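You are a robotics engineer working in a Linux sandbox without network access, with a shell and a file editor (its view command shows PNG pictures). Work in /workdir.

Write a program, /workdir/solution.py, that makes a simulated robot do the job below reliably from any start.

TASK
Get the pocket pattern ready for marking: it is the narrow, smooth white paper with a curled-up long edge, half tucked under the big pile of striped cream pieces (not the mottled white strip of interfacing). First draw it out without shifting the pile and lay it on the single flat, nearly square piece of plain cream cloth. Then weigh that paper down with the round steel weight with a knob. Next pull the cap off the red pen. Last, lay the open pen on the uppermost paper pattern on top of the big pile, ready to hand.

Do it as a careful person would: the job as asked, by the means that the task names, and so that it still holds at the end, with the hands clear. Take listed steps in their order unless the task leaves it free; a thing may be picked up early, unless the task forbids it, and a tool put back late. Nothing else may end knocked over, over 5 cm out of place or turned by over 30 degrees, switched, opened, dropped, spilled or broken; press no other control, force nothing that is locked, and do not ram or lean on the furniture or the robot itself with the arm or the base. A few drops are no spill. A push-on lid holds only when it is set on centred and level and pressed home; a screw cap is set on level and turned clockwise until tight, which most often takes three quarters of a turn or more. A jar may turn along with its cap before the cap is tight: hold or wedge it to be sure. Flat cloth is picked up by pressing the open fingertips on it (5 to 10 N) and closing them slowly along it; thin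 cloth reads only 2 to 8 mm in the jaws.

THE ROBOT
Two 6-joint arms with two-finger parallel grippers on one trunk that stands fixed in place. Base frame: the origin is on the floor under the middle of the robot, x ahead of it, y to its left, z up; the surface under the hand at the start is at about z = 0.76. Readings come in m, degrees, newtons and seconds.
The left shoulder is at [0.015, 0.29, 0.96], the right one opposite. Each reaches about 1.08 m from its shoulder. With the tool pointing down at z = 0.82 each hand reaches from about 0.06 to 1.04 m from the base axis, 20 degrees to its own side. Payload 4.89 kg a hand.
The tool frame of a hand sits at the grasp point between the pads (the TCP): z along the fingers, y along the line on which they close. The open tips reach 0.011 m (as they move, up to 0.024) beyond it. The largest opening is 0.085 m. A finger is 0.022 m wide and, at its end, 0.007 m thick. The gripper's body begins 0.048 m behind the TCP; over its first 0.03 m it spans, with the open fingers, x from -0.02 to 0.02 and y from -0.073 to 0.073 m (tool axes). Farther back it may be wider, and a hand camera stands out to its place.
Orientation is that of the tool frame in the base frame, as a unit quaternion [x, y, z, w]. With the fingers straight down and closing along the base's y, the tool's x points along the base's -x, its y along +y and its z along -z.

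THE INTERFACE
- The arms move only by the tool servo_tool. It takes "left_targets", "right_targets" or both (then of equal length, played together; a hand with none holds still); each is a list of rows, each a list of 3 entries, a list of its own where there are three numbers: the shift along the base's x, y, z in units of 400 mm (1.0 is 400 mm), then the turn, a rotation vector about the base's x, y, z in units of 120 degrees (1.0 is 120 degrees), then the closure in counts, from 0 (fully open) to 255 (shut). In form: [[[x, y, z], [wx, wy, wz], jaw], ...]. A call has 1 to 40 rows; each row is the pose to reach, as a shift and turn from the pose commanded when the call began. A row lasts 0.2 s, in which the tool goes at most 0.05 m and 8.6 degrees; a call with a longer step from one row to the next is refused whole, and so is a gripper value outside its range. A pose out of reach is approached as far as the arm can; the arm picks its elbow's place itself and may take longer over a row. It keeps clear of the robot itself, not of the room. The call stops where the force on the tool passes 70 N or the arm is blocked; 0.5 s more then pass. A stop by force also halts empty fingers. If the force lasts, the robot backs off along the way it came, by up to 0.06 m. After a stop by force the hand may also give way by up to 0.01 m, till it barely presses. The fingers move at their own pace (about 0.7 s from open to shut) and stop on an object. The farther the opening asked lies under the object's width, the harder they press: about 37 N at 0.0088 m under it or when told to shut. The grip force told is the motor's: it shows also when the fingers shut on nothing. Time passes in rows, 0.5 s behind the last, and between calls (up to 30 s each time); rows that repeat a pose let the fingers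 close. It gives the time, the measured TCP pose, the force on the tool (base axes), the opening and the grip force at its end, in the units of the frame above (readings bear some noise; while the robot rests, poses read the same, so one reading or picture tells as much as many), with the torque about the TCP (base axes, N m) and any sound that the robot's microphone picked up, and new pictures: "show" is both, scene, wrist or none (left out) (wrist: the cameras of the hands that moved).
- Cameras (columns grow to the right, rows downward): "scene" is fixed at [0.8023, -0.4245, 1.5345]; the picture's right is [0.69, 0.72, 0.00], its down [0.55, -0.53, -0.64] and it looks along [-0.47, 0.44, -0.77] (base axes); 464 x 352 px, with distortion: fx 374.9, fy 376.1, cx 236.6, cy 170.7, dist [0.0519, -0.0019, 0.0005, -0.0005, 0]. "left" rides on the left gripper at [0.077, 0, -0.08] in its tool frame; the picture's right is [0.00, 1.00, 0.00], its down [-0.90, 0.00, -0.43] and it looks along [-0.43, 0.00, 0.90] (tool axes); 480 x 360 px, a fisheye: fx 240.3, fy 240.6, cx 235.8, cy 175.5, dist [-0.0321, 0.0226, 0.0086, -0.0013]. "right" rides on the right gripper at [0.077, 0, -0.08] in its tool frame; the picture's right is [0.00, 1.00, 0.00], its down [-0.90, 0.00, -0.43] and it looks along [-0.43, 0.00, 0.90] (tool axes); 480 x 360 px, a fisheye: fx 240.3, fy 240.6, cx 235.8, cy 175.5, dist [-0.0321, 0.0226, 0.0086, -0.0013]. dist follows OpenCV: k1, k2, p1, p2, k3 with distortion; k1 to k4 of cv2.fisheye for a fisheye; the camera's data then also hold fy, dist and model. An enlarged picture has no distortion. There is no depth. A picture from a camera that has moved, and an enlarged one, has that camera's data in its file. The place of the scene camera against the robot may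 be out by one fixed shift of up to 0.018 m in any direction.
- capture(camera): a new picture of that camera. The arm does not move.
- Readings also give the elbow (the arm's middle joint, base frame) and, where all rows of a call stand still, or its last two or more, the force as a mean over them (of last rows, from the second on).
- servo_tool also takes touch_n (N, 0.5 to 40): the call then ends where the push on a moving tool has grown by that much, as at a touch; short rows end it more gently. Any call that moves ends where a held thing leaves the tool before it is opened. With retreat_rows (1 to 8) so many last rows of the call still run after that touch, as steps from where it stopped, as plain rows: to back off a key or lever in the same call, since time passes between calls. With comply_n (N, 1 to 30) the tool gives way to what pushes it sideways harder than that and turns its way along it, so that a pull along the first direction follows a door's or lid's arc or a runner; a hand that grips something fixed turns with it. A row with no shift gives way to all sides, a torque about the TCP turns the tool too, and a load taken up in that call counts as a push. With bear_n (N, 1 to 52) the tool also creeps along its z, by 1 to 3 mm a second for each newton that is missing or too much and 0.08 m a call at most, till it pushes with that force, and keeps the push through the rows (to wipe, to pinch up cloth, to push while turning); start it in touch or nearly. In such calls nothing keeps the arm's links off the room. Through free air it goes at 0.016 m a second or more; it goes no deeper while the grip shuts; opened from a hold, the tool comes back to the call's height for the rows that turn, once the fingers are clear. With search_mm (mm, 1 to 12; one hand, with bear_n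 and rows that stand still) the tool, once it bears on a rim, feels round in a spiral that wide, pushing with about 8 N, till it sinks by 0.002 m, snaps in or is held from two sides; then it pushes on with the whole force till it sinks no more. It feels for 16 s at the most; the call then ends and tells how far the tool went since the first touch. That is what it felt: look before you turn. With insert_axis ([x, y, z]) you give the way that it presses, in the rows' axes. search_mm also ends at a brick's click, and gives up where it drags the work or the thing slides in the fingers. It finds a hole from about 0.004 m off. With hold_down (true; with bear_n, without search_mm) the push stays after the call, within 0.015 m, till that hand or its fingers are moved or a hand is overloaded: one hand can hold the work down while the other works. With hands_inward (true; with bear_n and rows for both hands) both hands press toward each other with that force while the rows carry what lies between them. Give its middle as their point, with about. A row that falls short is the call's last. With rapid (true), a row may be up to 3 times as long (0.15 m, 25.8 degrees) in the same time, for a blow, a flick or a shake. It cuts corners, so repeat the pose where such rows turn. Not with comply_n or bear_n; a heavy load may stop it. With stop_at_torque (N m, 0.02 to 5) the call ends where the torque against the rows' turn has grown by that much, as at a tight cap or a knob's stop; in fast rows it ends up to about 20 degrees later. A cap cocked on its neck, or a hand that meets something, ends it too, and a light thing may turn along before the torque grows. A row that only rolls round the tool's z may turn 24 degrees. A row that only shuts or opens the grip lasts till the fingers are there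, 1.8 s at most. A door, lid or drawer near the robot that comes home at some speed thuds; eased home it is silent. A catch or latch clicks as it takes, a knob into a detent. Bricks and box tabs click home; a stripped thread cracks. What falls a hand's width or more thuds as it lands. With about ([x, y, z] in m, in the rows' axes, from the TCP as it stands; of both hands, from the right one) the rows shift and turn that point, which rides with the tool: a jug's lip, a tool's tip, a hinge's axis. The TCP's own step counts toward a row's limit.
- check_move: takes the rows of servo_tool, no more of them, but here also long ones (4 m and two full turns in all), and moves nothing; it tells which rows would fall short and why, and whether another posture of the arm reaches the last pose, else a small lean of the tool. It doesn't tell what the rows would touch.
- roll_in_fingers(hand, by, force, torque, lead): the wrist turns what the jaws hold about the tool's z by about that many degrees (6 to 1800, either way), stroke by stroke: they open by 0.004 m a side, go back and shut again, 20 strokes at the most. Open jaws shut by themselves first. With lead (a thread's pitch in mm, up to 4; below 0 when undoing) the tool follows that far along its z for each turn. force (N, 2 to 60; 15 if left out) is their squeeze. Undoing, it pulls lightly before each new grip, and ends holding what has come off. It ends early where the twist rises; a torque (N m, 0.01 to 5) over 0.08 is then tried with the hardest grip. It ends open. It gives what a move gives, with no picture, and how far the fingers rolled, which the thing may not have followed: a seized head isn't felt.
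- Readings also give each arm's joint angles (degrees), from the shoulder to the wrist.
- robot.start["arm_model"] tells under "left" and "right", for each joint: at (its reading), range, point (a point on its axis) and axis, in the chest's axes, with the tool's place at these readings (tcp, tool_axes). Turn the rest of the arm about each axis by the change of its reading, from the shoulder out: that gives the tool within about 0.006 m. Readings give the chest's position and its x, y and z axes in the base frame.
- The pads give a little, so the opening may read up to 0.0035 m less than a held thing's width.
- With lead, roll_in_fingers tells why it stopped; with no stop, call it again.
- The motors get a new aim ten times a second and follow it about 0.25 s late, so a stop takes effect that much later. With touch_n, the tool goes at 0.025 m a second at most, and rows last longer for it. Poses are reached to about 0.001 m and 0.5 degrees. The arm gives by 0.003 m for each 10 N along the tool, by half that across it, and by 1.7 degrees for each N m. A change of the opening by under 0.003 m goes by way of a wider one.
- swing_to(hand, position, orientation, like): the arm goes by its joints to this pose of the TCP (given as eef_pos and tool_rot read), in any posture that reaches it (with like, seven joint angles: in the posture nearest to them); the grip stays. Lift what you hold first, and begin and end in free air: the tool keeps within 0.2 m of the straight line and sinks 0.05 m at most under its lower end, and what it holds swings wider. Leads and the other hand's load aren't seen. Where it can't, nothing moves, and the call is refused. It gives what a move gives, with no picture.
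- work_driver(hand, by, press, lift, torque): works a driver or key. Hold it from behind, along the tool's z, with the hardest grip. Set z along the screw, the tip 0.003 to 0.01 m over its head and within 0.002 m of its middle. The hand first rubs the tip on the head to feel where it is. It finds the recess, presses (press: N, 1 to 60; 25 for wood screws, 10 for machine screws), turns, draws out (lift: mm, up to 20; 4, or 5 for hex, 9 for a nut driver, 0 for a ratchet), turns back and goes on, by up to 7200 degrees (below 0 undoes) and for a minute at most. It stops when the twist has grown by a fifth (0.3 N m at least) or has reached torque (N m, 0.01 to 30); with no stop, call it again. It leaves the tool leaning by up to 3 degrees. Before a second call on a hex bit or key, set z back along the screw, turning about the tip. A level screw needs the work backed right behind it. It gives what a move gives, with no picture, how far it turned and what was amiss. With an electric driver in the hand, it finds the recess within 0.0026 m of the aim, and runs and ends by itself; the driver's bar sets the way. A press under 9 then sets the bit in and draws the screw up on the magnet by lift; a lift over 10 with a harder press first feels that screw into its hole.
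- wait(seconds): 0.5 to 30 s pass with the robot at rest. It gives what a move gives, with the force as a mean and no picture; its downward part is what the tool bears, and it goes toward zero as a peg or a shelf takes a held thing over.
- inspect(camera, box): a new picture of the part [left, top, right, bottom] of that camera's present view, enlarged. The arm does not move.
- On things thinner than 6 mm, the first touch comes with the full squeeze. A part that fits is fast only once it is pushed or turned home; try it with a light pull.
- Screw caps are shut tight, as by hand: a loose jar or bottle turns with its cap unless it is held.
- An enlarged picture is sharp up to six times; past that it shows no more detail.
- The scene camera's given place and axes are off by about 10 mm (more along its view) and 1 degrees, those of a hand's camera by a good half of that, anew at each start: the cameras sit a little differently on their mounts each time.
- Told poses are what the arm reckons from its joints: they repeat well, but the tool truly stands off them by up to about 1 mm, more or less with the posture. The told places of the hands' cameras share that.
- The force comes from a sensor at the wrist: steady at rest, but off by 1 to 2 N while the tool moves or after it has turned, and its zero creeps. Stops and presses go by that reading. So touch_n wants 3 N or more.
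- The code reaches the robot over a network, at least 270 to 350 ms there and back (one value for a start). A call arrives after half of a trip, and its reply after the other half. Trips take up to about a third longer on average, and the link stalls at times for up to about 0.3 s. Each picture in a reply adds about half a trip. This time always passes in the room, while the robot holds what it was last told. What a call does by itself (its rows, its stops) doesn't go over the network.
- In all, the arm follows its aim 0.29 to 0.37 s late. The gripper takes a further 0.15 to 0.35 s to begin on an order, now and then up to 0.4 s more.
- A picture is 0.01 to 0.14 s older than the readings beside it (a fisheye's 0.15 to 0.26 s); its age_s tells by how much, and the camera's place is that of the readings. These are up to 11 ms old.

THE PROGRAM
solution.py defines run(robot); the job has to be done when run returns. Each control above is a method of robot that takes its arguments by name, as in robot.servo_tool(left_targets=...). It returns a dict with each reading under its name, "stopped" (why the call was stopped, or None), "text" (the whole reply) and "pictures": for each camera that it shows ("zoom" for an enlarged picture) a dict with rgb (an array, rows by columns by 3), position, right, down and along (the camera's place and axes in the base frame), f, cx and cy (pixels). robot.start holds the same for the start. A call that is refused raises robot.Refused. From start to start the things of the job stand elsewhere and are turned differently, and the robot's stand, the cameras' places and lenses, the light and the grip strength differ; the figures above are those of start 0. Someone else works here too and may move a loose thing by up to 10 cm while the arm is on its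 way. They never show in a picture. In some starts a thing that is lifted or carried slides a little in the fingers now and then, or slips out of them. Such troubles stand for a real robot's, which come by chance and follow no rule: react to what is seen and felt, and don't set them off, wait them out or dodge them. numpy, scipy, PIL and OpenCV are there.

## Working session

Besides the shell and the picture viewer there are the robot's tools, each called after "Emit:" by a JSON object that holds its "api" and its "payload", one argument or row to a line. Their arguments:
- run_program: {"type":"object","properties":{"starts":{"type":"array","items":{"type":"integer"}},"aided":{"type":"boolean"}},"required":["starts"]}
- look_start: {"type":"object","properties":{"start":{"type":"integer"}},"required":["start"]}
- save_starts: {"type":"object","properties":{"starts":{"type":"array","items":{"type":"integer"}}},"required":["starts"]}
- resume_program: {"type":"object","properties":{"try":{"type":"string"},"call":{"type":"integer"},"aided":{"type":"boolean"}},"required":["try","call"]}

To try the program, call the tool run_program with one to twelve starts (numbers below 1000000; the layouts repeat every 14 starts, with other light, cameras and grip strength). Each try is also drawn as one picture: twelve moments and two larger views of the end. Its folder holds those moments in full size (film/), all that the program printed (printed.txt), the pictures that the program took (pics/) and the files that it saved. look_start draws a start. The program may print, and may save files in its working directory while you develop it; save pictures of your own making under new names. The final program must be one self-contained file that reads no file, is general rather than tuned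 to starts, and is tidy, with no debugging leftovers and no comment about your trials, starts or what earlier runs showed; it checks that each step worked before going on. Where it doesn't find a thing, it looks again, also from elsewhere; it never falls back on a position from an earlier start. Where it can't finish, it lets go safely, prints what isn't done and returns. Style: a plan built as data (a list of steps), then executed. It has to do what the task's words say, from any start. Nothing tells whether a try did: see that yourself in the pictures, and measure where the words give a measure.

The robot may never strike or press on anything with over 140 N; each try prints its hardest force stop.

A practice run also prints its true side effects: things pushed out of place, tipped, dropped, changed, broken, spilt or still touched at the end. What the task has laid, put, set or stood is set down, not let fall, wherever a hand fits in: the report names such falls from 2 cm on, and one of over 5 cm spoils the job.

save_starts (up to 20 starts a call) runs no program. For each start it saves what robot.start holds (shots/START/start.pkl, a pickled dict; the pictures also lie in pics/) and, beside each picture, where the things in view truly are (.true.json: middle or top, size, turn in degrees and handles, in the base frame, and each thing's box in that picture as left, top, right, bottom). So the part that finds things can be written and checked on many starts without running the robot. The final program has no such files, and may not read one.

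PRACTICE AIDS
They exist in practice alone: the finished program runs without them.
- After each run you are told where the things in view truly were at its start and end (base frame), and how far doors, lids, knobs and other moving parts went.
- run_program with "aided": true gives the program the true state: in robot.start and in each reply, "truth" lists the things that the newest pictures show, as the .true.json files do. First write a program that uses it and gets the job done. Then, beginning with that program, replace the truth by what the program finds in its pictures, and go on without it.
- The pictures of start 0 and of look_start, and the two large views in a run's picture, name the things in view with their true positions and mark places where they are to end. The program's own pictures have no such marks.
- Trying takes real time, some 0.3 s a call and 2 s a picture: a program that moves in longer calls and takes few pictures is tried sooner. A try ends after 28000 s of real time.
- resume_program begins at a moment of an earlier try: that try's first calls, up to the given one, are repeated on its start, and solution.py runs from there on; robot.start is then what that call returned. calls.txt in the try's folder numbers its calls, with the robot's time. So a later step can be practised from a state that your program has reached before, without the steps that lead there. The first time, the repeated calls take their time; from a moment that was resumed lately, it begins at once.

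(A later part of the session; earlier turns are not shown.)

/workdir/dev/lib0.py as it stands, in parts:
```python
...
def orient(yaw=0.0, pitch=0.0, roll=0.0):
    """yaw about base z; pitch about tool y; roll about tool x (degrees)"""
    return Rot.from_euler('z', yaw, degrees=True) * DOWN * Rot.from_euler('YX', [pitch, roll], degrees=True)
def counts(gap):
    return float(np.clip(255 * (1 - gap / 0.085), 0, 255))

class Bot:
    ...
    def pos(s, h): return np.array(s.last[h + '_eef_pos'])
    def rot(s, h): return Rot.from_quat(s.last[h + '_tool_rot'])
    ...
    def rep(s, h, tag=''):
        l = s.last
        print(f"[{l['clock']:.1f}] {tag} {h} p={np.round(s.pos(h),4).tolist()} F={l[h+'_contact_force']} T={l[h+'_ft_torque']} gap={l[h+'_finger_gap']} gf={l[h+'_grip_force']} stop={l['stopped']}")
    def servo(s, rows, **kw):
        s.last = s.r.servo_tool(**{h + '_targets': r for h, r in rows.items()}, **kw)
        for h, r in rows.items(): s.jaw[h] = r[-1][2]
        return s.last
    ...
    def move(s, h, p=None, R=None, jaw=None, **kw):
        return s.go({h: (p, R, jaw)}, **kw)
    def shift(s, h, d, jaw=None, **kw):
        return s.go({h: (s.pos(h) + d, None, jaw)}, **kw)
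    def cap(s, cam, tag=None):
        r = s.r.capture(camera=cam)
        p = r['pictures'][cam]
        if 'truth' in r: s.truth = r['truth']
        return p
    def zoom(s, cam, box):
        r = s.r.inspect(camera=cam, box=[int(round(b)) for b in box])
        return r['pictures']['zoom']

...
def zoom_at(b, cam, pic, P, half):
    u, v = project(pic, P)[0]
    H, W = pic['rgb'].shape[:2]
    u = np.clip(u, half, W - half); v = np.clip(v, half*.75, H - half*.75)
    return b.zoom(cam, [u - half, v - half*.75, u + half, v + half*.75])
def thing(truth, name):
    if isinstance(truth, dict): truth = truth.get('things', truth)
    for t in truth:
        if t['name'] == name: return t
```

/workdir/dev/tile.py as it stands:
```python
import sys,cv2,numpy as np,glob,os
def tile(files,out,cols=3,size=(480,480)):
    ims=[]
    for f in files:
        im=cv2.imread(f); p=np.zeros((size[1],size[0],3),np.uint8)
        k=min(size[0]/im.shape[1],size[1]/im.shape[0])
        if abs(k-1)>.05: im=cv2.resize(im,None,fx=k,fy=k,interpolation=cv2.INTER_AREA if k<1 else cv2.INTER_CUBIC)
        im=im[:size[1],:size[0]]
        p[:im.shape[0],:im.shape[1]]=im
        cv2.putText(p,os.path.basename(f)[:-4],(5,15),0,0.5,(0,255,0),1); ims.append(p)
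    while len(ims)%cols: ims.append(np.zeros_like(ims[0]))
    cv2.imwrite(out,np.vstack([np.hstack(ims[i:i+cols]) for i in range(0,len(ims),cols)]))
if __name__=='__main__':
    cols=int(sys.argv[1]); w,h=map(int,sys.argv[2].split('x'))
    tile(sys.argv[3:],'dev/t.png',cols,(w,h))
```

View /workdir/dev/t.png

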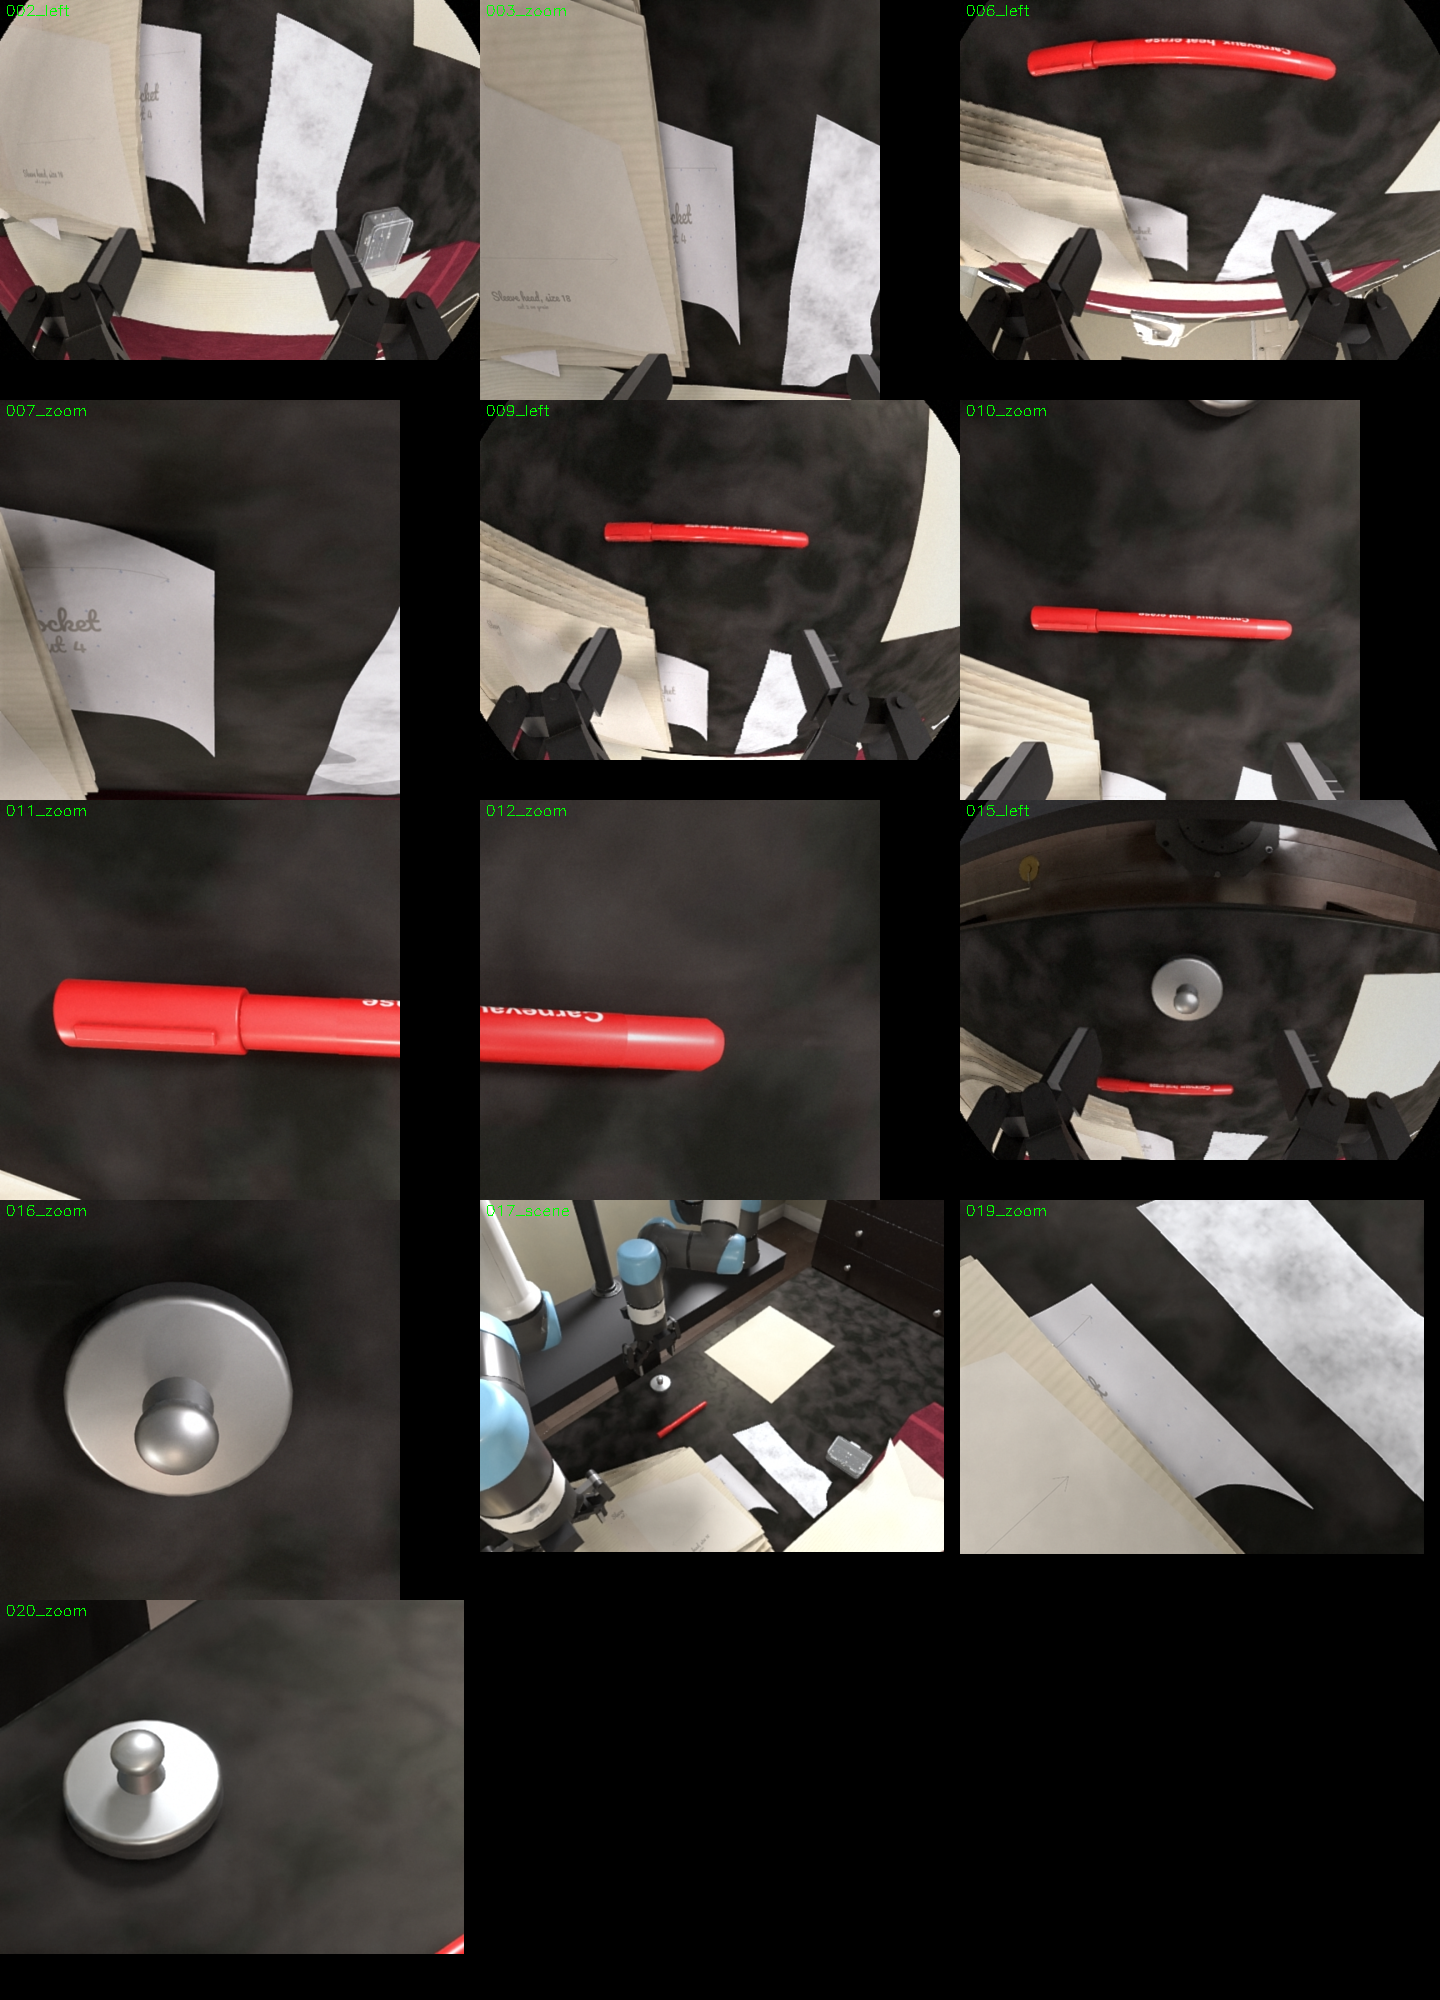

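```bash
cd /workdir; cat >> dev/lib0.py <<'E'
def tip_reach(gap):
    s = gap / 2 / 0.057 - 0.105
    return 0.011 + 0.057 * (np.sqrt(1 - s * s) - 0.766)
def show(b, names, cam='left'):
    p = b.cap(cam)
    for n in names:
        t = thing(b.truth, n)
        if t: print('    ', n, t['centre'], t.get('own_corners', ''), t.get('top_z', ''), t.get('lies_open', ''), t.get('yaw', ''), t.get('tilt', ''))
        else: print('    ', n, 'not seen')
    return p
E
cat > dev/e2.py <<'E'
def run(robot):
    b = Bot(robot)
    PP = ['pocket pattern']
    def look():
        p = show(b, PP)
        b.zoom('left', [130, 170, 340, 360])
    gap = 0.044
    b.move('left', [0.575, -0.123, 0.81], orient(0), counts(gap)); b.rep('left')
    look()
    b.shift('left', [0, 0, -0.02]); b.rep('left')
    b.shift('left', [0, 0, -0.014], step=0.001, touch_n=3); b.rep('left', 'touch')
    look()
    for g in (0.03, 0.02, 0.01, 0.0):
        rows = [[[0, 0, 0], [0, 0, 0], counts(g)]] * 3
        b.servo({'left': rows}, bear_n=4); b.rep('left', f'close {g}')
        look()
    b.shift('left', [0, 0.0, 0.004]); b.rep('left')
    b.shift('left', [0, 0.04, 0.01], step=0.005); b.rep('left')
    look()
    b.shift('left', [0, 0.0, 0.08], step=0.01); b.rep('left')
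    look()
    s = b.cap('scene')
    zoom_at(b, 'scene', s, b.pos('left') - [0, 0, .04], 70)
E
cat dev/lib0.py dev/e2.py > solution.py
```

```text
(no output)
```

Emit:
{"api": "run_program", "payload": {
  "starts": [0],
  "aided": true
}}

```text
start 0: the program ran to its end; ended at 36 s after 28 calls; force stops 0; side effects: lining pattern is still touched; picture: runs/003_start0/film.png
truly, at the start (base frame, m): pocket pattern middle [0.599, -0.153, 0.761], its own corners [[0.653, -0.184, 0.76], [0.706, -0.125, 0.762], [0.536, -0.121, 0.768], [0.513, -0.194, 0.76]], 100% lying open; pressing cloth middle [0.397, 0.207, 0.76], its own corners [[0.52, 0.07, 0.76], [0.514, 0.349, 0.76], [0.275, 0.345, 0.761], [0.28, 0.065, 0.761]], 100% lying open; pattern weight middle [0.289, -0.095, 0.775], turned -175.0 degrees; red fabric pen middle [0.407, -0.117, 0.766], turned -180.0 degrees; sleeve head pattern middle [0.595, -0.266, 0.783], its own corners [[0.664, -0.345, 0.783], [0.701, -0.182, 0.783], [0.538, -0.189, 0.783], [0.474, -0.348, 0.783]], 100% lying open; folded front panel middle [0.55, -0.364, 0.772], its own corners [[0.724, -0.179, 0.767], [0.734, -0.184, 0.769], [0.472, -0.169, 0.77], [0.466, -0.168, 0.767]], 53% lying open; sleeve vent pattern middle [0.571, -0.318, 0.783], its own corners [[0.664, -0.376, 0.783], [0.673, -0.254, 0.783], [0.489, -0.258, 0.783], [0.464, -0.386, 0.783]], 100% lying open; folded side panel middle [0.563, -0.349, 0.777], its own corners [[0.711, -0.179, 0.772], [0.721, -0.184, 0.775], [0.477, -0.169, 0.775], [0.471, -0.169, 0.773]], 54% lying open; folded top sleeve middle [0.572, -0.331, 0.782], its own corners [[0.701, -0.173, 0.777], [0.712, -0.178, 0.78], [0.485, -0.163, 0.781], [0.479, -0.163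, 0.778]], 54% lying open; folded back panel middle [0.548, -0.361, 0.763], its own corners [[0.736, -0.182, 0.761], [0.746, -0.186, 0.764], [0.466, -0.172, 0.764], [0.46, -0.171, 0.761]], 55% lying open; cuff pattern middle [0.657, -0.435, 0.76], its own corners [[0.739, -0.483, 0.76], [0.72, -0.388, 0.76], [0.582, -0.389, 0.76], [0.588, -0.478, 0.76]], 100% lying open; collar pattern middle [0.666, -0.323, 0.777], its own corners [[0.712, -0.356, 0.777], [0.735, -0.308, 0.777], [0.615, -0.275, 0.777], [0.602, -0.352, 0.777]], 100% lying open; pin box lid middle [0.733, 0.074, 0.79], turned to -0.0 degrees (shut 0.0, open 175.0); folded pocket bag middle [0.63, -0.617, 0.803], its own corners [[0.53, -0.689, 0.798], [0.532, -0.678, 0.8], [0.734, -0.676, 0.81], [0.733, -0.687, 0.808]], 54% lying open; folded suiting middle [0.635, -0.618, 0.789], its own corners [[0.446, -0.524, 0.776], [0.442, -0.527, 0.786], [0.465, -0.721, 0.791], [0.475, -0.72, 0.783]], 52% lying open; interfacing strip middle [0.643, -0.03, 0.761], its own corners [[0.759, -0.081, 0.764], [0.74, 0.008, 0.76], [0.548, 0.022, 0.762], [0.516, -0.063, 0.761]], 100% lying open
truly, at the end (base frame, m): pocket pattern middle [0.597, -0.095, 0.842], its own corners [[0.643, -0.126, 0.822], [0.704, -0.09, 0.857], [0.539, -0.078, 0.873], [0.516, -0.105, 0.807]], 72% lying open; pressing cloth middle [0.397, 0.207, 0.76], its own corners [[0.52, 0.07, 0.76], [0.514, 0.349, 0.76], [0.275, 0.345, 0.761], [0.28, 0.065, 0.761]], 100% lying open; pattern weight middle [0.289, -0.095, 0.775], turned -175.0 degrees; red fabric pen middle [0.407, -0.117, 0.766], turned -180.0 degrees; sleeve head pattern middle [0.595, -0.266, 0.783], its own corners [[0.663, -0.345, 0.783], [0.701, -0.182, 0.783], [0.538, -0.189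, 0.783], [0.473, -0.348, 0.783]], 100% lying open; interfacing strip middle [0.643, -0.03, 0.761], its own corners [[0.759, -0.081, 0.764], [0.74, 0.008, 0.76], [0.548, 0.022, 0.762], [0.516, -0.063, 0.761]], 100% lying open; pen cap middle [0.405, -0.175, 0.766], turned 180.0 degrees; folded front panel middle [0.55, -0.364, 0.772], its own corners [[0.724, -0.179, 0.767], [0.734, -0.184, 0.769], [0.472, -0.169, 0.77], [0.466, -0.168, 0.767]], 53% lying open; sleeve vent pattern middle [0.571, -0.318, 0.783], its own corners [[0.664, -0.376, 0.783], [0.672, -0.254, 0.783], [0.489, -0.258, 0.783], [0.464, -0.386, 0.783]], 100% lying open; folded side panel middle [0.563, -0.349, 0.777], its own corners [[0.711, -0.179, 0.772], [0.721, -0.184, 0.775], [0.477, -0.169, 0.775], [0.471, -0.169, 0.773]], 54% lying open; pin box lid middle [0.733, 0.074, 0.79], turned to -0.0 degrees (shut 0.0, open 175.0); folded top sleeve middle [0.572, -0.331, 0.782], its own corners [[0.701, -0.173, 0.777], [0.711, -0.178, 0.78], [0.485, -0.163, 0.781], [0.479, -0.163, 0.778]], 54% lying open; folded back panel middle [0.548, -0.361, 0.763], its own corners [[0.736, -0.182, 0.761], [0.746, -0.186, 0.764], [0.466, -0.172, 0.764], [0.46, -0.171, 0.761]], 55% lying open; pin box middle [0.733, 0.074, 0.773], turned -173.0 degrees; cuff pattern middle [0.657, -0.435, 0.76], its own corners [[0.739, -0.483, 0.76], [0.72, -0.388, 0.76], [0.582, -0.389, 0.76], [0.588, -0.478, 0.76]], 100% lying open; collar pattern middle [0.666, -0.323, 0.777], its own corners [[0.712, -0.356, 0.777], [0.735, -0.308, 0.777], [0.615, -0.275, 0.777], [0.602, -0.352, 0.777]], 100% lying open
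truly, parts that move: pin box lid turns from 0 (shut) to 175 (open) degrees: -0 at the start, -0 to -0 on the way, -0 at the end
[2.4]  left p=[0.5743, -0.1231, 0.8104] F=[0.0, 0.5, 0.4] T=[-0.09, 0.01, 0.0] gap=0.0444 gf=0.0 stop=None
     pocket pattern [0.599, -0.153, 0.761] [[0.653, -0.184, 0.76], [0.706, -0.125, 0.762], [0.536, -0.121, 0.768], [0.513, -0.194, 0.76]] 0.768 1.0  
[4.7]  left p=[0.5745, -0.123, 0.7903] F=[-0.8, 0.5, 0.8] T=[-0.06, -0.14, 0.02] gap=0.0444 gf=0.0 stop=None
[7.6] touch left p=[0.5745, -0.1232, 0.7835] F=[0.7, 0.2, 0.5] T=[-0.02, 0.1, 0.0] gap=0.0444 gf=0.0 stop=stopped in row 11 (left hand): the force on the tool changed by as much as was asked; the commanded pose now lies on the row's line, as far along as the tool got
     pocket pattern [0.599, -0.153, 0.761] [[0.653, -0.184, 0.76], [0.706, -0.125, 0.762], [0.536, -0.121, 0.768], [0.513, -0.194, 0.76]] 0.768 1.0  
[10.7] close 0.03 left p=[0.5752, -0.1236, 0.7847] F=[0.6, 0.0, 5.2] T=[-0.2, 0.09, 0.0] gap=0.0304 gf=0.9 stop=None
     pocket pattern [0.6, -0.147, 0.761] [[0.654, -0.178, 0.76], [0.706, -0.119, 0.762], [0.536, -0.115, 0.768], [0.514, -0.188, 0.76]] 0.768 1.0  
[13.9] close 0.02 left p=[0.5748, -0.1236, 0.7856] F=[0.8, -1.2, 3.0] T=[-0.03, -0.01, 0.0] gap=0.018 gf=1.1 stop=None
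     pocket pattern [0.6, -0.141, 0.764] [[0.654, -0.171, 0.763], [0.705, -0.113, 0.777], [0.537, -0.109, 0.77], [0.514, -0.181, 0.76]] 0.777 1.0  
[17.1] close 0.01 left p=[0.575, -0.124, 0.7859] F=[1.2, -1.3, 4.5] T=[-0.08, 0.08, -0.01] gap=0.0092 gf=4.0 stop=None
     pocket pattern [0.598, -0.141, 0.768] [[0.651, -0.173, 0.768], [0.701, -0.119, 0.798], [0.539, -0.112, 0.78], [0.512, -0.177, 0.76]] 0.798 0.99  
[24.6] close 0.0 left p=[0.5749, -0.1237, 0.7872] F=[-0.3, -0.5, 4.0] T=[0.03, 0.06, -0.01] gap=0.0015 gf=12.8 stop=None
     pocket pattern [0.597, -0.144, 0.77] [[0.638, -0.182, 0.773], [0.699, -0.137, 0.796], [0.544, -0.112, 0.782], [0.52, -0.179, 0.76]] 0.796 0.88  
[26.8]  left p=[0.5749, -0.1228, 0.7892] F=[0.8, -0.4, -0.9] T=[0.05, 0.11, 0.0] gap=0.0015 gf=12.8 stop=None
[29.6]  left p=[0.575, -0.0833, 0.7991] F=[0.4, -0.4, -0.7] T=[0.06, 0.04, -0.02] gap=0.0015 gf=12.1 stop=None
     pocket pattern [0.597, -0.102, 0.772] [[0.641, -0.138, 0.761], [0.703, -0.097, 0.785], [0.541, -0.073, 0.794], [0.516, -0.133, 0.764]] 0.794 0.87  
[33.4]  left p=[0.5747, -0.0831, 0.8791] F=[0.7, -0.1, -0.5] T=[0.0, 0.09, -0.02] gap=0.0015 gf=12.7 stop=None
     pocket pattern [0.597, -0.095, 0.842] [[0.643, -0.126, 0.822], [0.704, -0.09, 0.857], [0.539, -0.078, 0.873], [0.516, -0.106, 0.808]] 0.873 0.72
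```

```bash
cd /workdir; python3 dev/tile.py 3 400x400 $(ls runs/003_start0/pics/*zoom.png | grep -v 000_)
```

```text
(no output)
```

View /workdir/dev/t.png

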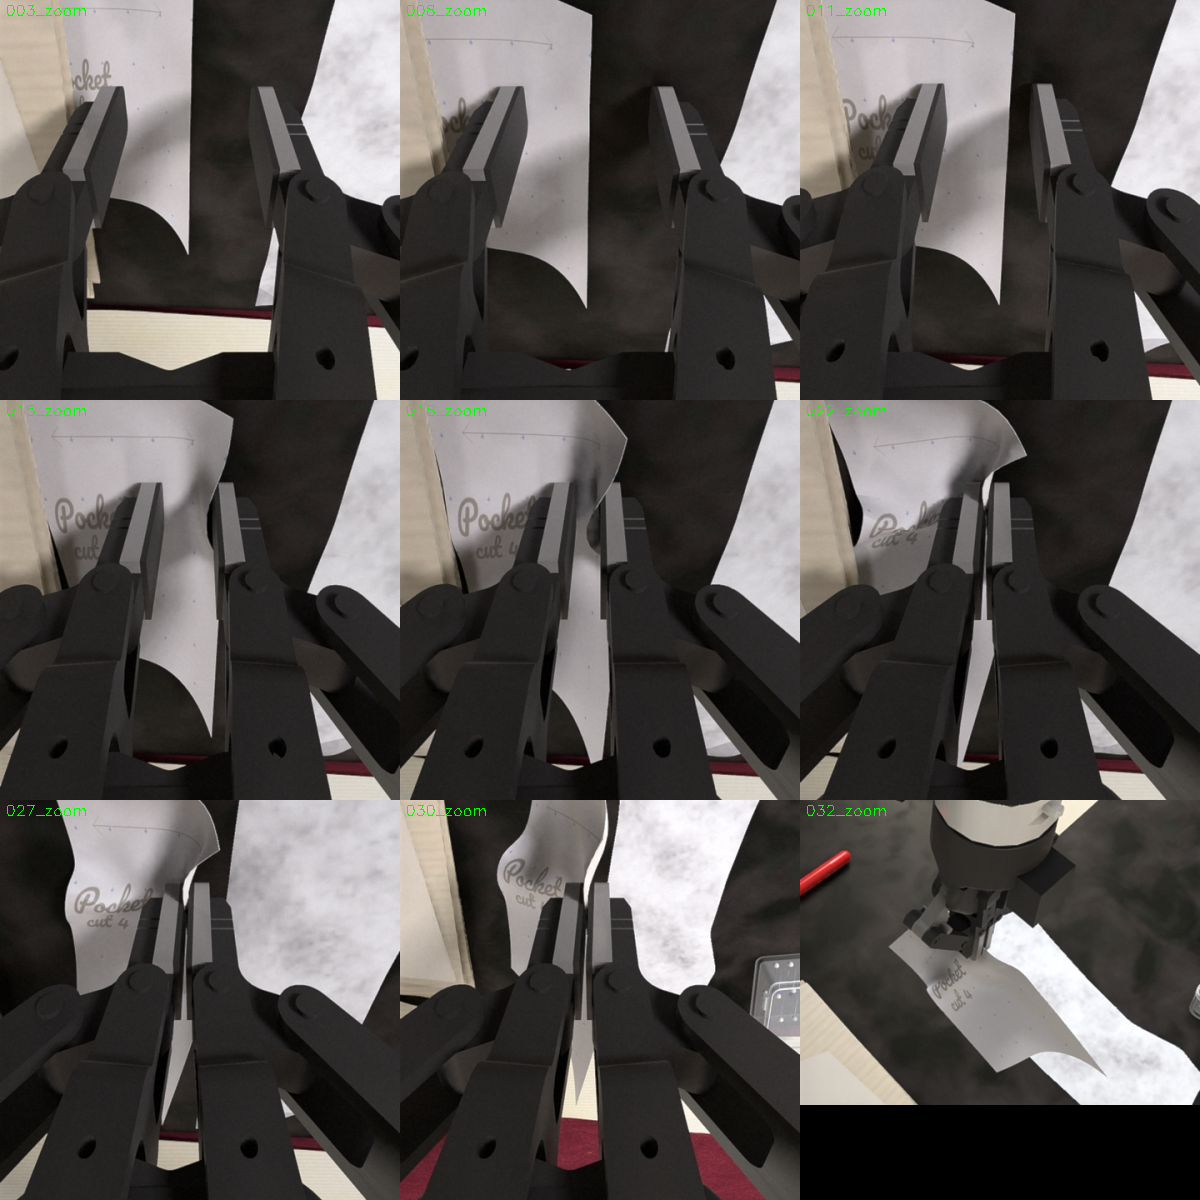

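```bash
cd /workdir; tail -3 runs/003_start0/calls.txt; cat > dev/e3.py <<'E'
def run(robot):
    b = Bot(robot); b.jaw['left'] = 255
    PP = ['pocket pattern']
    def look():
        p = show(b, PP)
        b.zoom('left', [100, 120, 380, 360])
    R = orient(0, 0, -40)
    print(R.as_matrix()[:, 2])
    if R.as_matrix()[1, 2] > 0: R = orient(0, 0, 40)
    b.move('left', [0.375, 0.21, 0.86], R); b.rep('left')
    look()
    b.move('left', [0.375, 0.24, 0.787], R, step=0.015); b.rep('left')
    look()
    b.move('left', None, None, counts(0.012), hold=1); b.rep('left')
    look()
    b.shift('left', [0, 0.03, 0.005], step=0.01); b.rep('left')
    b.move('left', [0.43, 0.24, 0.88], orient(0), 0); b.rep('left')
    p = show(b, PP + ['pressing cloth'])
    zoom_at(b, 'left', p, [0.397, 0.207, 0.76], 130)
    s = b.cap('scene')
    zoom_at(b, 'scene', s, [0.397, 0.207, 0.76], 50)
E
cat dev/lib0.py dev/e3.py > solution.py
```

```text
26 34.3 s inspect
27 34.9 s capture
28 35.4 s inspect
```

Emit:
{"api": "resume_program", "payload": {
  "try": "003_start0",
  "call": 28,
  "aided": true
}}

```text
start 0: the program ran to its end; ended at 52 s after 15 calls; force stops 0; side effects: none; picture: runs/004_start0/film.png
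truly, at the start (base frame, m): pocket pattern middle [0.599, -0.153, 0.761], its own corners [[0.653, -0.184, 0.76], [0.706, -0.125, 0.762], [0.536, -0.121, 0.768], [0.513, -0.194, 0.76]], 100% lying open; pressing cloth middle [0.397, 0.207, 0.76], its own corners [[0.52, 0.07, 0.76], [0.514, 0.349, 0.76], [0.275, 0.345, 0.761], [0.28, 0.065, 0.761]], 100% lying open; pattern weight middle [0.289, -0.095, 0.775], turned -175.0 degrees; red fabric pen middle [0.407, -0.117, 0.766], turned -180.0 degrees; sleeve head pattern middle [0.595, -0.266, 0.783], its own corners [[0.664, -0.345, 0.783], [0.701, -0.182, 0.783], [0.538, -0.189, 0.783], [0.474, -0.348, 0.783]], 100% lying open; folded front panel middle [0.55, -0.364, 0.772], its own corners [[0.724, -0.179, 0.767], [0.734, -0.184, 0.769], [0.472, -0.169, 0.77], [0.466, -0.168, 0.767]], 53% lying open; sleeve vent pattern middle [0.571, -0.318, 0.783], its own corners [[0.664, -0.376, 0.783], [0.673, -0.254, 0.783], [0.489, -0.258, 0.783], [0.464, -0.386, 0.783]], 100% lying open; folded side panel middle [0.563, -0.349, 0.777], its own corners [[0.711, -0.179, 0.772], [0.721, -0.184, 0.775], [0.477, -0.169, 0.775], [0.471, -0.169, 0.773]], 54% lying open; folded top sleeve middle [0.572, -0.331, 0.782], its own corners [[0.701, -0.173, 0.777], [0.712, -0.178, 0.78], [0.485, -0.163, 0.781], [0.479, -0.163, 0.778]], 54% lying open; folded back panel middle [0.548, -0.361, 0.763], its own corners [[0.736, -0.182, 0.761], [0.746, -0.186, 0.764], [0.466, -0.172, 0.764], [0.46, -0.171, 0.761]], 55% lying open; cuff pattern middle [0.657, -0.435, 0.76], its own corners [[0.739, -0.483, 0.76], [0.72, -0.388, 0.76], [0.582, -0.389, 0.76], [0.588, -0.478, 0.76]], 100% lying open; collar pattern middle [0.666, -0.323, 0.777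], its own corners [[0.712, -0.356, 0.777], [0.735, -0.308, 0.777], [0.615, -0.275, 0.777], [0.602, -0.352, 0.777]], 100% lying open; pin box lid middle [0.733, 0.074, 0.79], turned to -0.0 degrees (shut 0.0, open 175.0); folded pocket bag middle [0.63, -0.617, 0.803], its own corners [[0.53, -0.689, 0.798], [0.532, -0.678, 0.8], [0.734, -0.676, 0.81], [0.733, -0.687, 0.808]], 54% lying open; folded suiting middle [0.635, -0.618, 0.789], its own corners [[0.446, -0.524, 0.776], [0.442, -0.527, 0.786], [0.465, -0.721, 0.791], [0.475, -0.72, 0.783]], 52% lying open; interfacing strip middle [0.643, -0.03, 0.761], its own corners [[0.759, -0.081, 0.764], [0.74, 0.008, 0.76], [0.548, 0.022, 0.762], [0.516, -0.063, 0.761]], 100% lying open
truly, at the end (base frame, m): pocket pattern middle [0.394, 0.218, 0.767], its own corners [[0.43, 0.171, 0.767], [0.501, 0.205, 0.764], [0.348, 0.265, 0.786], [0.306, 0.208, 0.761]], 95% lying open; pressing cloth middle [0.397, 0.212, 0.76], its own corners [[0.518, 0.073, 0.76], [0.514, 0.352, 0.76], [0.276, 0.35, 0.761], [0.28, 0.07, 0.761]], 100% lying open; pattern weight middle [0.289, -0.095, 0.775], turned -175.0 degrees; red fabric pen middle [0.407, -0.117, 0.766], turned -180.0 degrees; sleeve head pattern middle [0.595, -0.266, 0.783], its own corners [[0.663, -0.345, 0.783], [0.701, -0.182, 0.783], [0.538, -0.189, 0.783], [0.473, -0.348, 0.783]], 100% lying open; folded front panel middle [0.55, -0.364, 0.772], its own corners [[0.724, -0.179, 0.767], [0.734, -0.184, 0.769], [0.472, -0.169, 0.77], [0.466, -0.168, 0.767]], 53% lying open; sleeve vent pattern middle [0.571, -0.318, 0.783], its own corners [[0.664, -0.376, 0.783], [0.672, -0.254, 0.783], [0.489, -0.258, 0.783], [0.464, -0.386, 0.783]], 100% lying open; folded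 side panel middle [0.563, -0.349, 0.777], its own corners [[0.711, -0.179, 0.772], [0.721, -0.184, 0.775], [0.477, -0.169, 0.775], [0.471, -0.169, 0.773]], 54% lying open; folded top sleeve middle [0.572, -0.331, 0.782], its own corners [[0.701, -0.173, 0.777], [0.711, -0.178, 0.78], [0.485, -0.163, 0.781], [0.479, -0.163, 0.778]], 54% lying open; folded back panel middle [0.548, -0.361, 0.763], its own corners [[0.736, -0.182, 0.761], [0.746, -0.186, 0.764], [0.466, -0.172, 0.764], [0.46, -0.171, 0.761]], 55% lying open; cuff pattern middle [0.657, -0.435, 0.76], its own corners [[0.739, -0.483, 0.76], [0.72, -0.388, 0.76], [0.582, -0.389, 0.76], [0.588, -0.478, 0.76]], 100% lying open; collar pattern middle [0.666, -0.323, 0.777], its own corners [[0.712, -0.356, 0.777], [0.735, -0.308, 0.777], [0.615, -0.275, 0.777], [0.602, -0.352, 0.777]], 100% lying open; folded pocket bag middle [0.63, -0.617, 0.803], its own corners [[0.53, -0.689, 0.798], [0.532, -0.678, 0.8], [0.734, -0.676, 0.81], [0.733, -0.687, 0.808]], 54% lying open; folded suiting middle [0.635, -0.618, 0.789], its own corners [[0.446, -0.524, 0.776], [0.442, -0.527, 0.786], [0.465, -0.721, 0.791], [0.475, -0.72, 0.783]], 52% lying open; folded lining middle [0.633, -0.642, 0.77], its own corners [[0.437, -0.541, 0.765], [0.447, -0.544, 0.773], [0.443, -0.741, 0.774], [0.433, -0.741, 0.765]], 54% lying open; pin box lid middle [0.733, 0.074, 0.79], turned to -0.0 degrees (shut 0.0, open 175.0)
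truly, parts that move: pin box lid turns from 0 (shut) to 175 (open) degrees: -0 at the start, -0 to -0 on the way, -0 at the end
[ 0.          0.64278761 -0.76604444]
[38.4]  left p=[0.3751, 0.2096, 0.8604] F=[1.3, -1.4, 2.1] T=[0.33, 0.1, -0.19] gap=0.0015 gf=12.5 stop=None
     pocket pattern [0.399, 0.178, 0.839] [[0.446, 0.143, 0.839], [0.505, 0.195, 0.846], [0.338, 0.209, 0.852], [0.318, 0.143, 0.821]] 0.854 0.95  
[41.7]  left p=[0.3754, 0.2399, 0.7864] F=[1.0, -1.8, 2.3] T=[0.39, 0.06, -0.15] gap=0.0015 gf=12.0 stop=None
     pocket pattern [0.399, 0.208, 0.768] [[0.446, 0.172, 0.768], [0.505, 0.224, 0.773], [0.339, 0.24, 0.778], [0.318, 0.171, 0.761]] 0.78 1.0  
[44.7]  left p=[0.3754, 0.24, 0.7873] F=[0.8, -1.6, 4.0] T=[0.27, 0.05, -0.15] gap=0.0112 gf=0.0 stop=None
     pocket pattern [0.398, 0.208, 0.767] [[0.446, 0.173, 0.766], [0.505, 0.226, 0.763], [0.341, 0.239, 0.787], [0.316, 0.173, 0.761]] 0.787 0.96  
[47.6]  left p=[0.3758, 0.2705, 0.7917] F=[0.9, -1.0, 2.4] T=[0.3, 0.05, -0.14] gap=0.0117 gf=0.0 stop=None
[49.5]  left p=[0.429, 0.2401, 0.8804] F=[0.5, -0.3, -0.8] T=[0.04, 0.07, -0.01] gap=0.0847 gf=0.1 stop=None
     pocket pattern [0.394, 0.218, 0.767] [[0.43, 0.171, 0.767], [0.501, 0.205, 0.764], [0.348, 0.265, 0.786], [0.306, 0.208, 0.761]] 0.786 0.95  
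     pressing cloth [0.397, 0.212, 0.76] [[0.518, 0.073, 0.76], [0.514, 0.352, 0.76], [0.276, 0.35, 0.761], [0.28, 0.07, 0.761]] 0.762 1.0
```

```bash
cd /workdir; python3 dev/tile.py 3 400x400 $(ls runs/004_start0/pics/*zoom.png | tail -5)
```

```text
(no output)
```

View /workdir/dev/t.png

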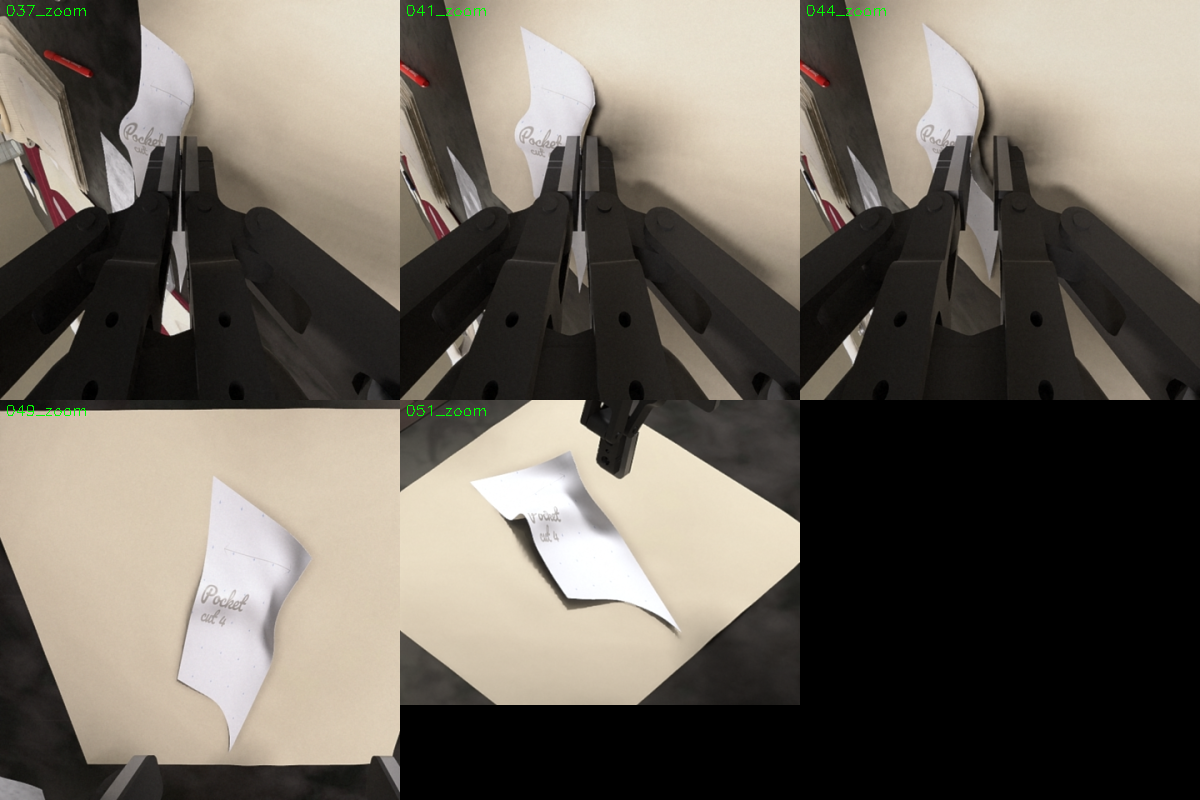

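```bash
cd /workdir; cat >> dev/lib0.py <<'E'
def tcp_for(tip, R, gap, side=1):
    return np.asarray(tip, float) - R.apply([0, side * gap / 2, tip_reach(gap)])
def tip_of(b, h, side=1):
    g = b.gap(h)
    return b.pos(h) + b.rot(h).apply([0, side * g / 2, tip_reach(g)])
E
cat > dev/e4.py <<'E'
def run(robot):
    b = Bot(robot)
    PP = ['pocket pattern']
    def look():
        print('    tip', np.round(tip_of(b, 'left'), 4))
        r = b.r.inspect(camera='left', box=[170, 170, 300, 300])
        t = thing(r['truth'], PP[0]) if 'truth' in r else None
        if t: print('    ', t['own_corners'])
    gap = 0.016
    R = orient(0, 0, 50)
    b.move('left', tcp_for([0.555, -0.111, 0.778], R, gap), R, counts(gap)); b.rep('left')
    look()
    b.shift('left', [0, 0, -0.018], step=0.0015, touch_n=3); b.rep('left', 'touch')
    look()
    b.shift('left', [0, -0.010, 0.0003], step=0.003); b.rep('left')
    look()
    b.shift('left', [0, -0.006, 0.0], step=0.003); b.rep('left')
    look()
    b.shift('left', [0, -0.006, 0.001], step=0.003); b.rep('left')
    look()
    b.move('left', None, None, 255); b.rep('left')
    look()
    b.shift('left', [0, 0.04, 0.005], step=0.008); b.rep('left')
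    look()
    b.shift('left', [0, 0.0, 0.05], step=0.02); b.rep('left')
    show(b, PP)
    s = b.cap('scene')
    zoom_at(b, 'scene', s, b.pos('left') - [0, 0.03, .03], 60)
E
cat dev/lib0.py dev/e4.py > solution.py
```

```text
(no output)
```

Emit:
{"api": "run_program", "payload": {
  "starts": [0],
  "aided": true
}}

```text
start 0: the program ran to its end; ended at 21 s after 18 calls; force stops 0; side effects: lining pattern is still touched; picture: runs/005_start0/film.png
truly, at the start (base frame, m): pocket pattern middle [0.599, -0.153, 0.761], its own corners [[0.653, -0.184, 0.76], [0.706, -0.125, 0.762], [0.536, -0.121, 0.768], [0.513, -0.194, 0.76]], 100% lying open; pressing cloth middle [0.397, 0.207, 0.76], its own corners [[0.52, 0.07, 0.76], [0.514, 0.349, 0.76], [0.275, 0.345, 0.761], [0.28, 0.065, 0.761]], 100% lying open; pattern weight middle [0.289, -0.095, 0.775], turned -175.0 degrees; red fabric pen middle [0.407, -0.117, 0.766], turned -180.0 degrees; sleeve head pattern middle [0.595, -0.266, 0.783], its own corners [[0.664, -0.345, 0.783], [0.701, -0.182, 0.783], [0.538, -0.189, 0.783], [0.474, -0.348, 0.783]], 100% lying open; folded front panel middle [0.55, -0.364, 0.772], its own corners [[0.724, -0.179, 0.767], [0.734, -0.184, 0.769], [0.472, -0.169, 0.77], [0.466, -0.168, 0.767]], 53% lying open; sleeve vent pattern middle [0.571, -0.318, 0.783], its own corners [[0.664, -0.376, 0.783], [0.673, -0.254, 0.783], [0.489, -0.258, 0.783], [0.464, -0.386, 0.783]], 100% lying open; folded side panel middle [0.563, -0.349, 0.777], its own corners [[0.711, -0.179, 0.772], [0.721, -0.184, 0.775], [0.477, -0.169, 0.775], [0.471, -0.169, 0.773]], 54% lying open; folded top sleeve middle [0.572, -0.331, 0.782], its own corners [[0.701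, -0.173, 0.777], [0.712, -0.178, 0.78], [0.485, -0.163, 0.781], [0.479, -0.163, 0.778]], 54% lying open; folded back panel middle [0.548, -0.361, 0.763], its own corners [[0.736, -0.182, 0.761], [0.746, -0.186, 0.764], [0.466, -0.172, 0.764], [0.46, -0.171, 0.761]], 55% lying open; cuff pattern middle [0.657, -0.435, 0.76], its own corners [[0.739, -0.483, 0.76], [0.72, -0.388, 0.76], [0.582, -0.389, 0.76], [0.588, -0.478, 0.76]], 100% lying open; collar pattern middle [0.666, -0.323, 0.777], its own corners [[0.712, -0.356, 0.777], [0.735, -0.308, 0.777], [0.615, -0.275, 0.777], [0.602, -0.352, 0.777]], 100% lying open; pin box lid middle [0.733, 0.074, 0.79], turned to -0.0 degrees (shut 0.0, open 175.0); folded pocket bag middle [0.63, -0.617, 0.803], its own corners [[0.53, -0.689, 0.798], [0.532, -0.678, 0.8], [0.734, -0.676, 0.81], [0.733, -0.687, 0.808]], 54% lying open; folded suiting middle [0.635, -0.618, 0.789], its own corners [[0.446, -0.524, 0.776], [0.442, -0.527, 0.786], [0.465, -0.721, 0.791], [0.475, -0.72, 0.783]], 52% lying open; interfacing strip middle [0.643, -0.03, 0.761], its own corners [[0.759, -0.081, 0.764], [0.74, 0.008, 0.76], [0.548, 0.022, 0.762], [0.516, -0.063, 0.761]], 100% lying open
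truly, at the end (base frame, m): pocket pattern middle [0.599, -0.113, 0.816], its own corners [[0.652, -0.139, 0.797], [0.706, -0.089, 0.826], [0.536, -0.086, 0.837], [0.512, -0.15, 0.8]], 91% lying open; pressing cloth middle [0.397, 0.207, 0.76], its own corners [[0.52, 0.07, 0.76], [0.514, 0.349, 0.76], [0.275, 0.345, 0.761], [0.28, 0.065, 0.761]], 100% lying open; pattern weight middle [0.289, -0.095, 0.775], turned -175.0 degrees; red fabric pen middle [0.407, -0.117, 0.766], turned -180.0 degrees; sleeve head pattern middle [0.595, -0.266, 0.783], its own corners [[0.664, -0.345, 0.783], [0.701, -0.182, 0.783], [0.538, -0.189, 0.783], [0.474, -0.348, 0.783]], 100% lying open; interfacing strip middle [0.643, -0.03, 0.761], its own corners [[0.759, -0.081, 0.764], [0.74, 0.008, 0.76], [0.548, 0.022, 0.762], [0.516, -0.063, 0.761]], 100% lying open; pen cap middle [0.405, -0.175, 0.766], turned 180.0 degrees; sewing pin middle [0.714, 0.082, 0.765], turned 8.0 degrees; folded front panel middle [0.55, -0.364, 0.772], its own corners [[0.724, -0.179, 0.767], [0.734, -0.184, 0.769], [0.472, -0.169, 0.77], [0.466, -0.168, 0.767]], 53% lying open; sleeve vent pattern middle [0.571, -0.318, 0.783], its own corners [[0.664, -0.376, 0.783], [0.673, -0.254, 0.783], [0.489, -0.258, 0.783], [0.464, -0.386, 0.783]], 100% lying open; folded side panel middle [0.563, -0.349, 0.777], its own corners [[0.711, -0.179, 0.772], [0.721, -0.184, 0.775], [0.477, -0.169, 0.775], [0.471, -0.169, 0.773]], 54% lying open; pin box lid middle [0.733, 0.074, 0.79], turned to -0.0 degrees (shut 0.0, open 175.0); folded top sleeve middle [0.572, -0.331, 0.782], its own corners [[0.701, -0.173, 0.777], [0.712, -0.178, 0.78], [0.485, -0.163, 0.781], [0.479, -0.163, 0.778]], 54% lying open; folded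 back panel middle [0.548, -0.361, 0.763], its own corners [[0.736, -0.182, 0.761], [0.746, -0.186, 0.764], [0.466, -0.172, 0.764], [0.46, -0.171, 0.761]], 55% lying open; pin box middle [0.733, 0.074, 0.773], turned -173.0 degrees; cuff pattern middle [0.657, -0.435, 0.76], its own corners [[0.739, -0.483, 0.76], [0.72, -0.388, 0.76], [0.582, -0.389, 0.76], [0.588, -0.478, 0.76]], 100% lying open
truly, parts that move: pin box lid turns from 0 (shut) to 175 (open) degrees: -0 at the start, -0 to -0 on the way, -0 at the end
[2.3]  left p=[0.5546, -0.0973, 0.7996] F=[0.8, -0.8, 3.9] T=[0.46, 0.01, -0.15] gap=0.0161 gf=0.1 stop=None
    tip [ 0.5546 -0.1107  0.7778]
     [[0.653, -0.184, 0.76], [0.706, -0.125, 0.762], [0.536, -0.121, 0.768], [0.513, -0.194, 0.76]]
[6.0] touch left p=[0.5547, -0.0974, 0.7874] F=[-0.3, -0.4, 0.5] T=[0.0, -0.06, 0.04] gap=0.0161 gf=0.1 stop=stopped in row 11 (left hand): the force on the tool changed by as much as was asked; the commanded pose now lies on the row's line, as far along as the tool got
    tip [ 0.5547 -0.1109  0.7656]
     [[0.653, -0.184, 0.76], [0.706, -0.125, 0.762], [0.536, -0.121, 0.768], [0.513, -0.194, 0.76]]
[8.3]  left p=[0.5547, -0.1074, 0.7875] F=[-0.8, 0.1, -0.9] T=[-0.1, -0.09, 0.08] gap=0.0161 gf=0.0 stop=None
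    tip [ 0.5547 -0.1209  0.7657]
     [[0.653, -0.184, 0.76], [0.706, -0.125, 0.762], [0.536, -0.121, 0.768], [0.513, -0.194, 0.76]]
[10.5]  left p=[0.5551, -0.1136, 0.7873] F=[0.0, 0.4, -0.5] T=[-0.09, 0.0, -0.01] gap=0.0161 gf=0.0 stop=None
    tip [ 0.5551 -0.1271  0.7655]
     [[0.653, -0.184, 0.76], [0.706, -0.125, 0.762], [0.536, -0.121, 0.771], [0.513, -0.194, 0.76]]
[12.6]  left p=[0.5552, -0.1192, 0.7887] F=[-0.8, 0.0, -0.5] T=[-0.04, -0.07, 0.06] gap=0.0161 gf=0.1 stop=None
    tip [ 0.5552 -0.1327  0.7669]
     [[0.653, -0.184, 0.76], [0.706, -0.125, 0.763], [0.536, -0.123, 0.776], [0.513, -0.194, 0.76]]
[14.8]  left p=[0.5552, -0.1192, 0.7886] F=[-0.7, 0.2, -0.7] T=[-0.08, -0.07, 0.07] gap=0.0015 gf=36.3 stop=None
    tip [ 0.5552 -0.1372  0.7726]
     [[0.653, -0.184, 0.76], [0.706, -0.125, 0.768], [0.536, -0.126, 0.782], [0.513, -0.194, 0.76]]
[17.5]  left p=[0.5547, -0.0793, 0.7936] F=[-0.4, -0.2, -0.8] T=[-0.05, -0.06, 0.03] gap=0.0015 gf=36.8 stop=None
    tip [ 0.5547 -0.0973  0.7776]
     [[0.652, -0.146, 0.76], [0.706, -0.09, 0.777], [0.536, -0.086, 0.787], [0.512, -0.153, 0.76]]
[19.8]  left p=[0.555, -0.0794, 0.8437] F=[-0.3, -0.5, -0.6] T=[-0.01, -0.03, 0.02] gap=0.0015 gf=36.5 stop=None
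     pocket pattern [0.599, -0.113, 0.816] [[0.652, -0.139, 0.797], [0.706, -0.089, 0.826], [0.536, -0.086, 0.837], [0.512, -0.15, 0.8]] 0.837 0.91
```

```bash
cd /workdir; python3 dev/tile.py 4 360x360 $(ls runs/005_start0/pics/*zoom.png)
```

```text
(no output)
```

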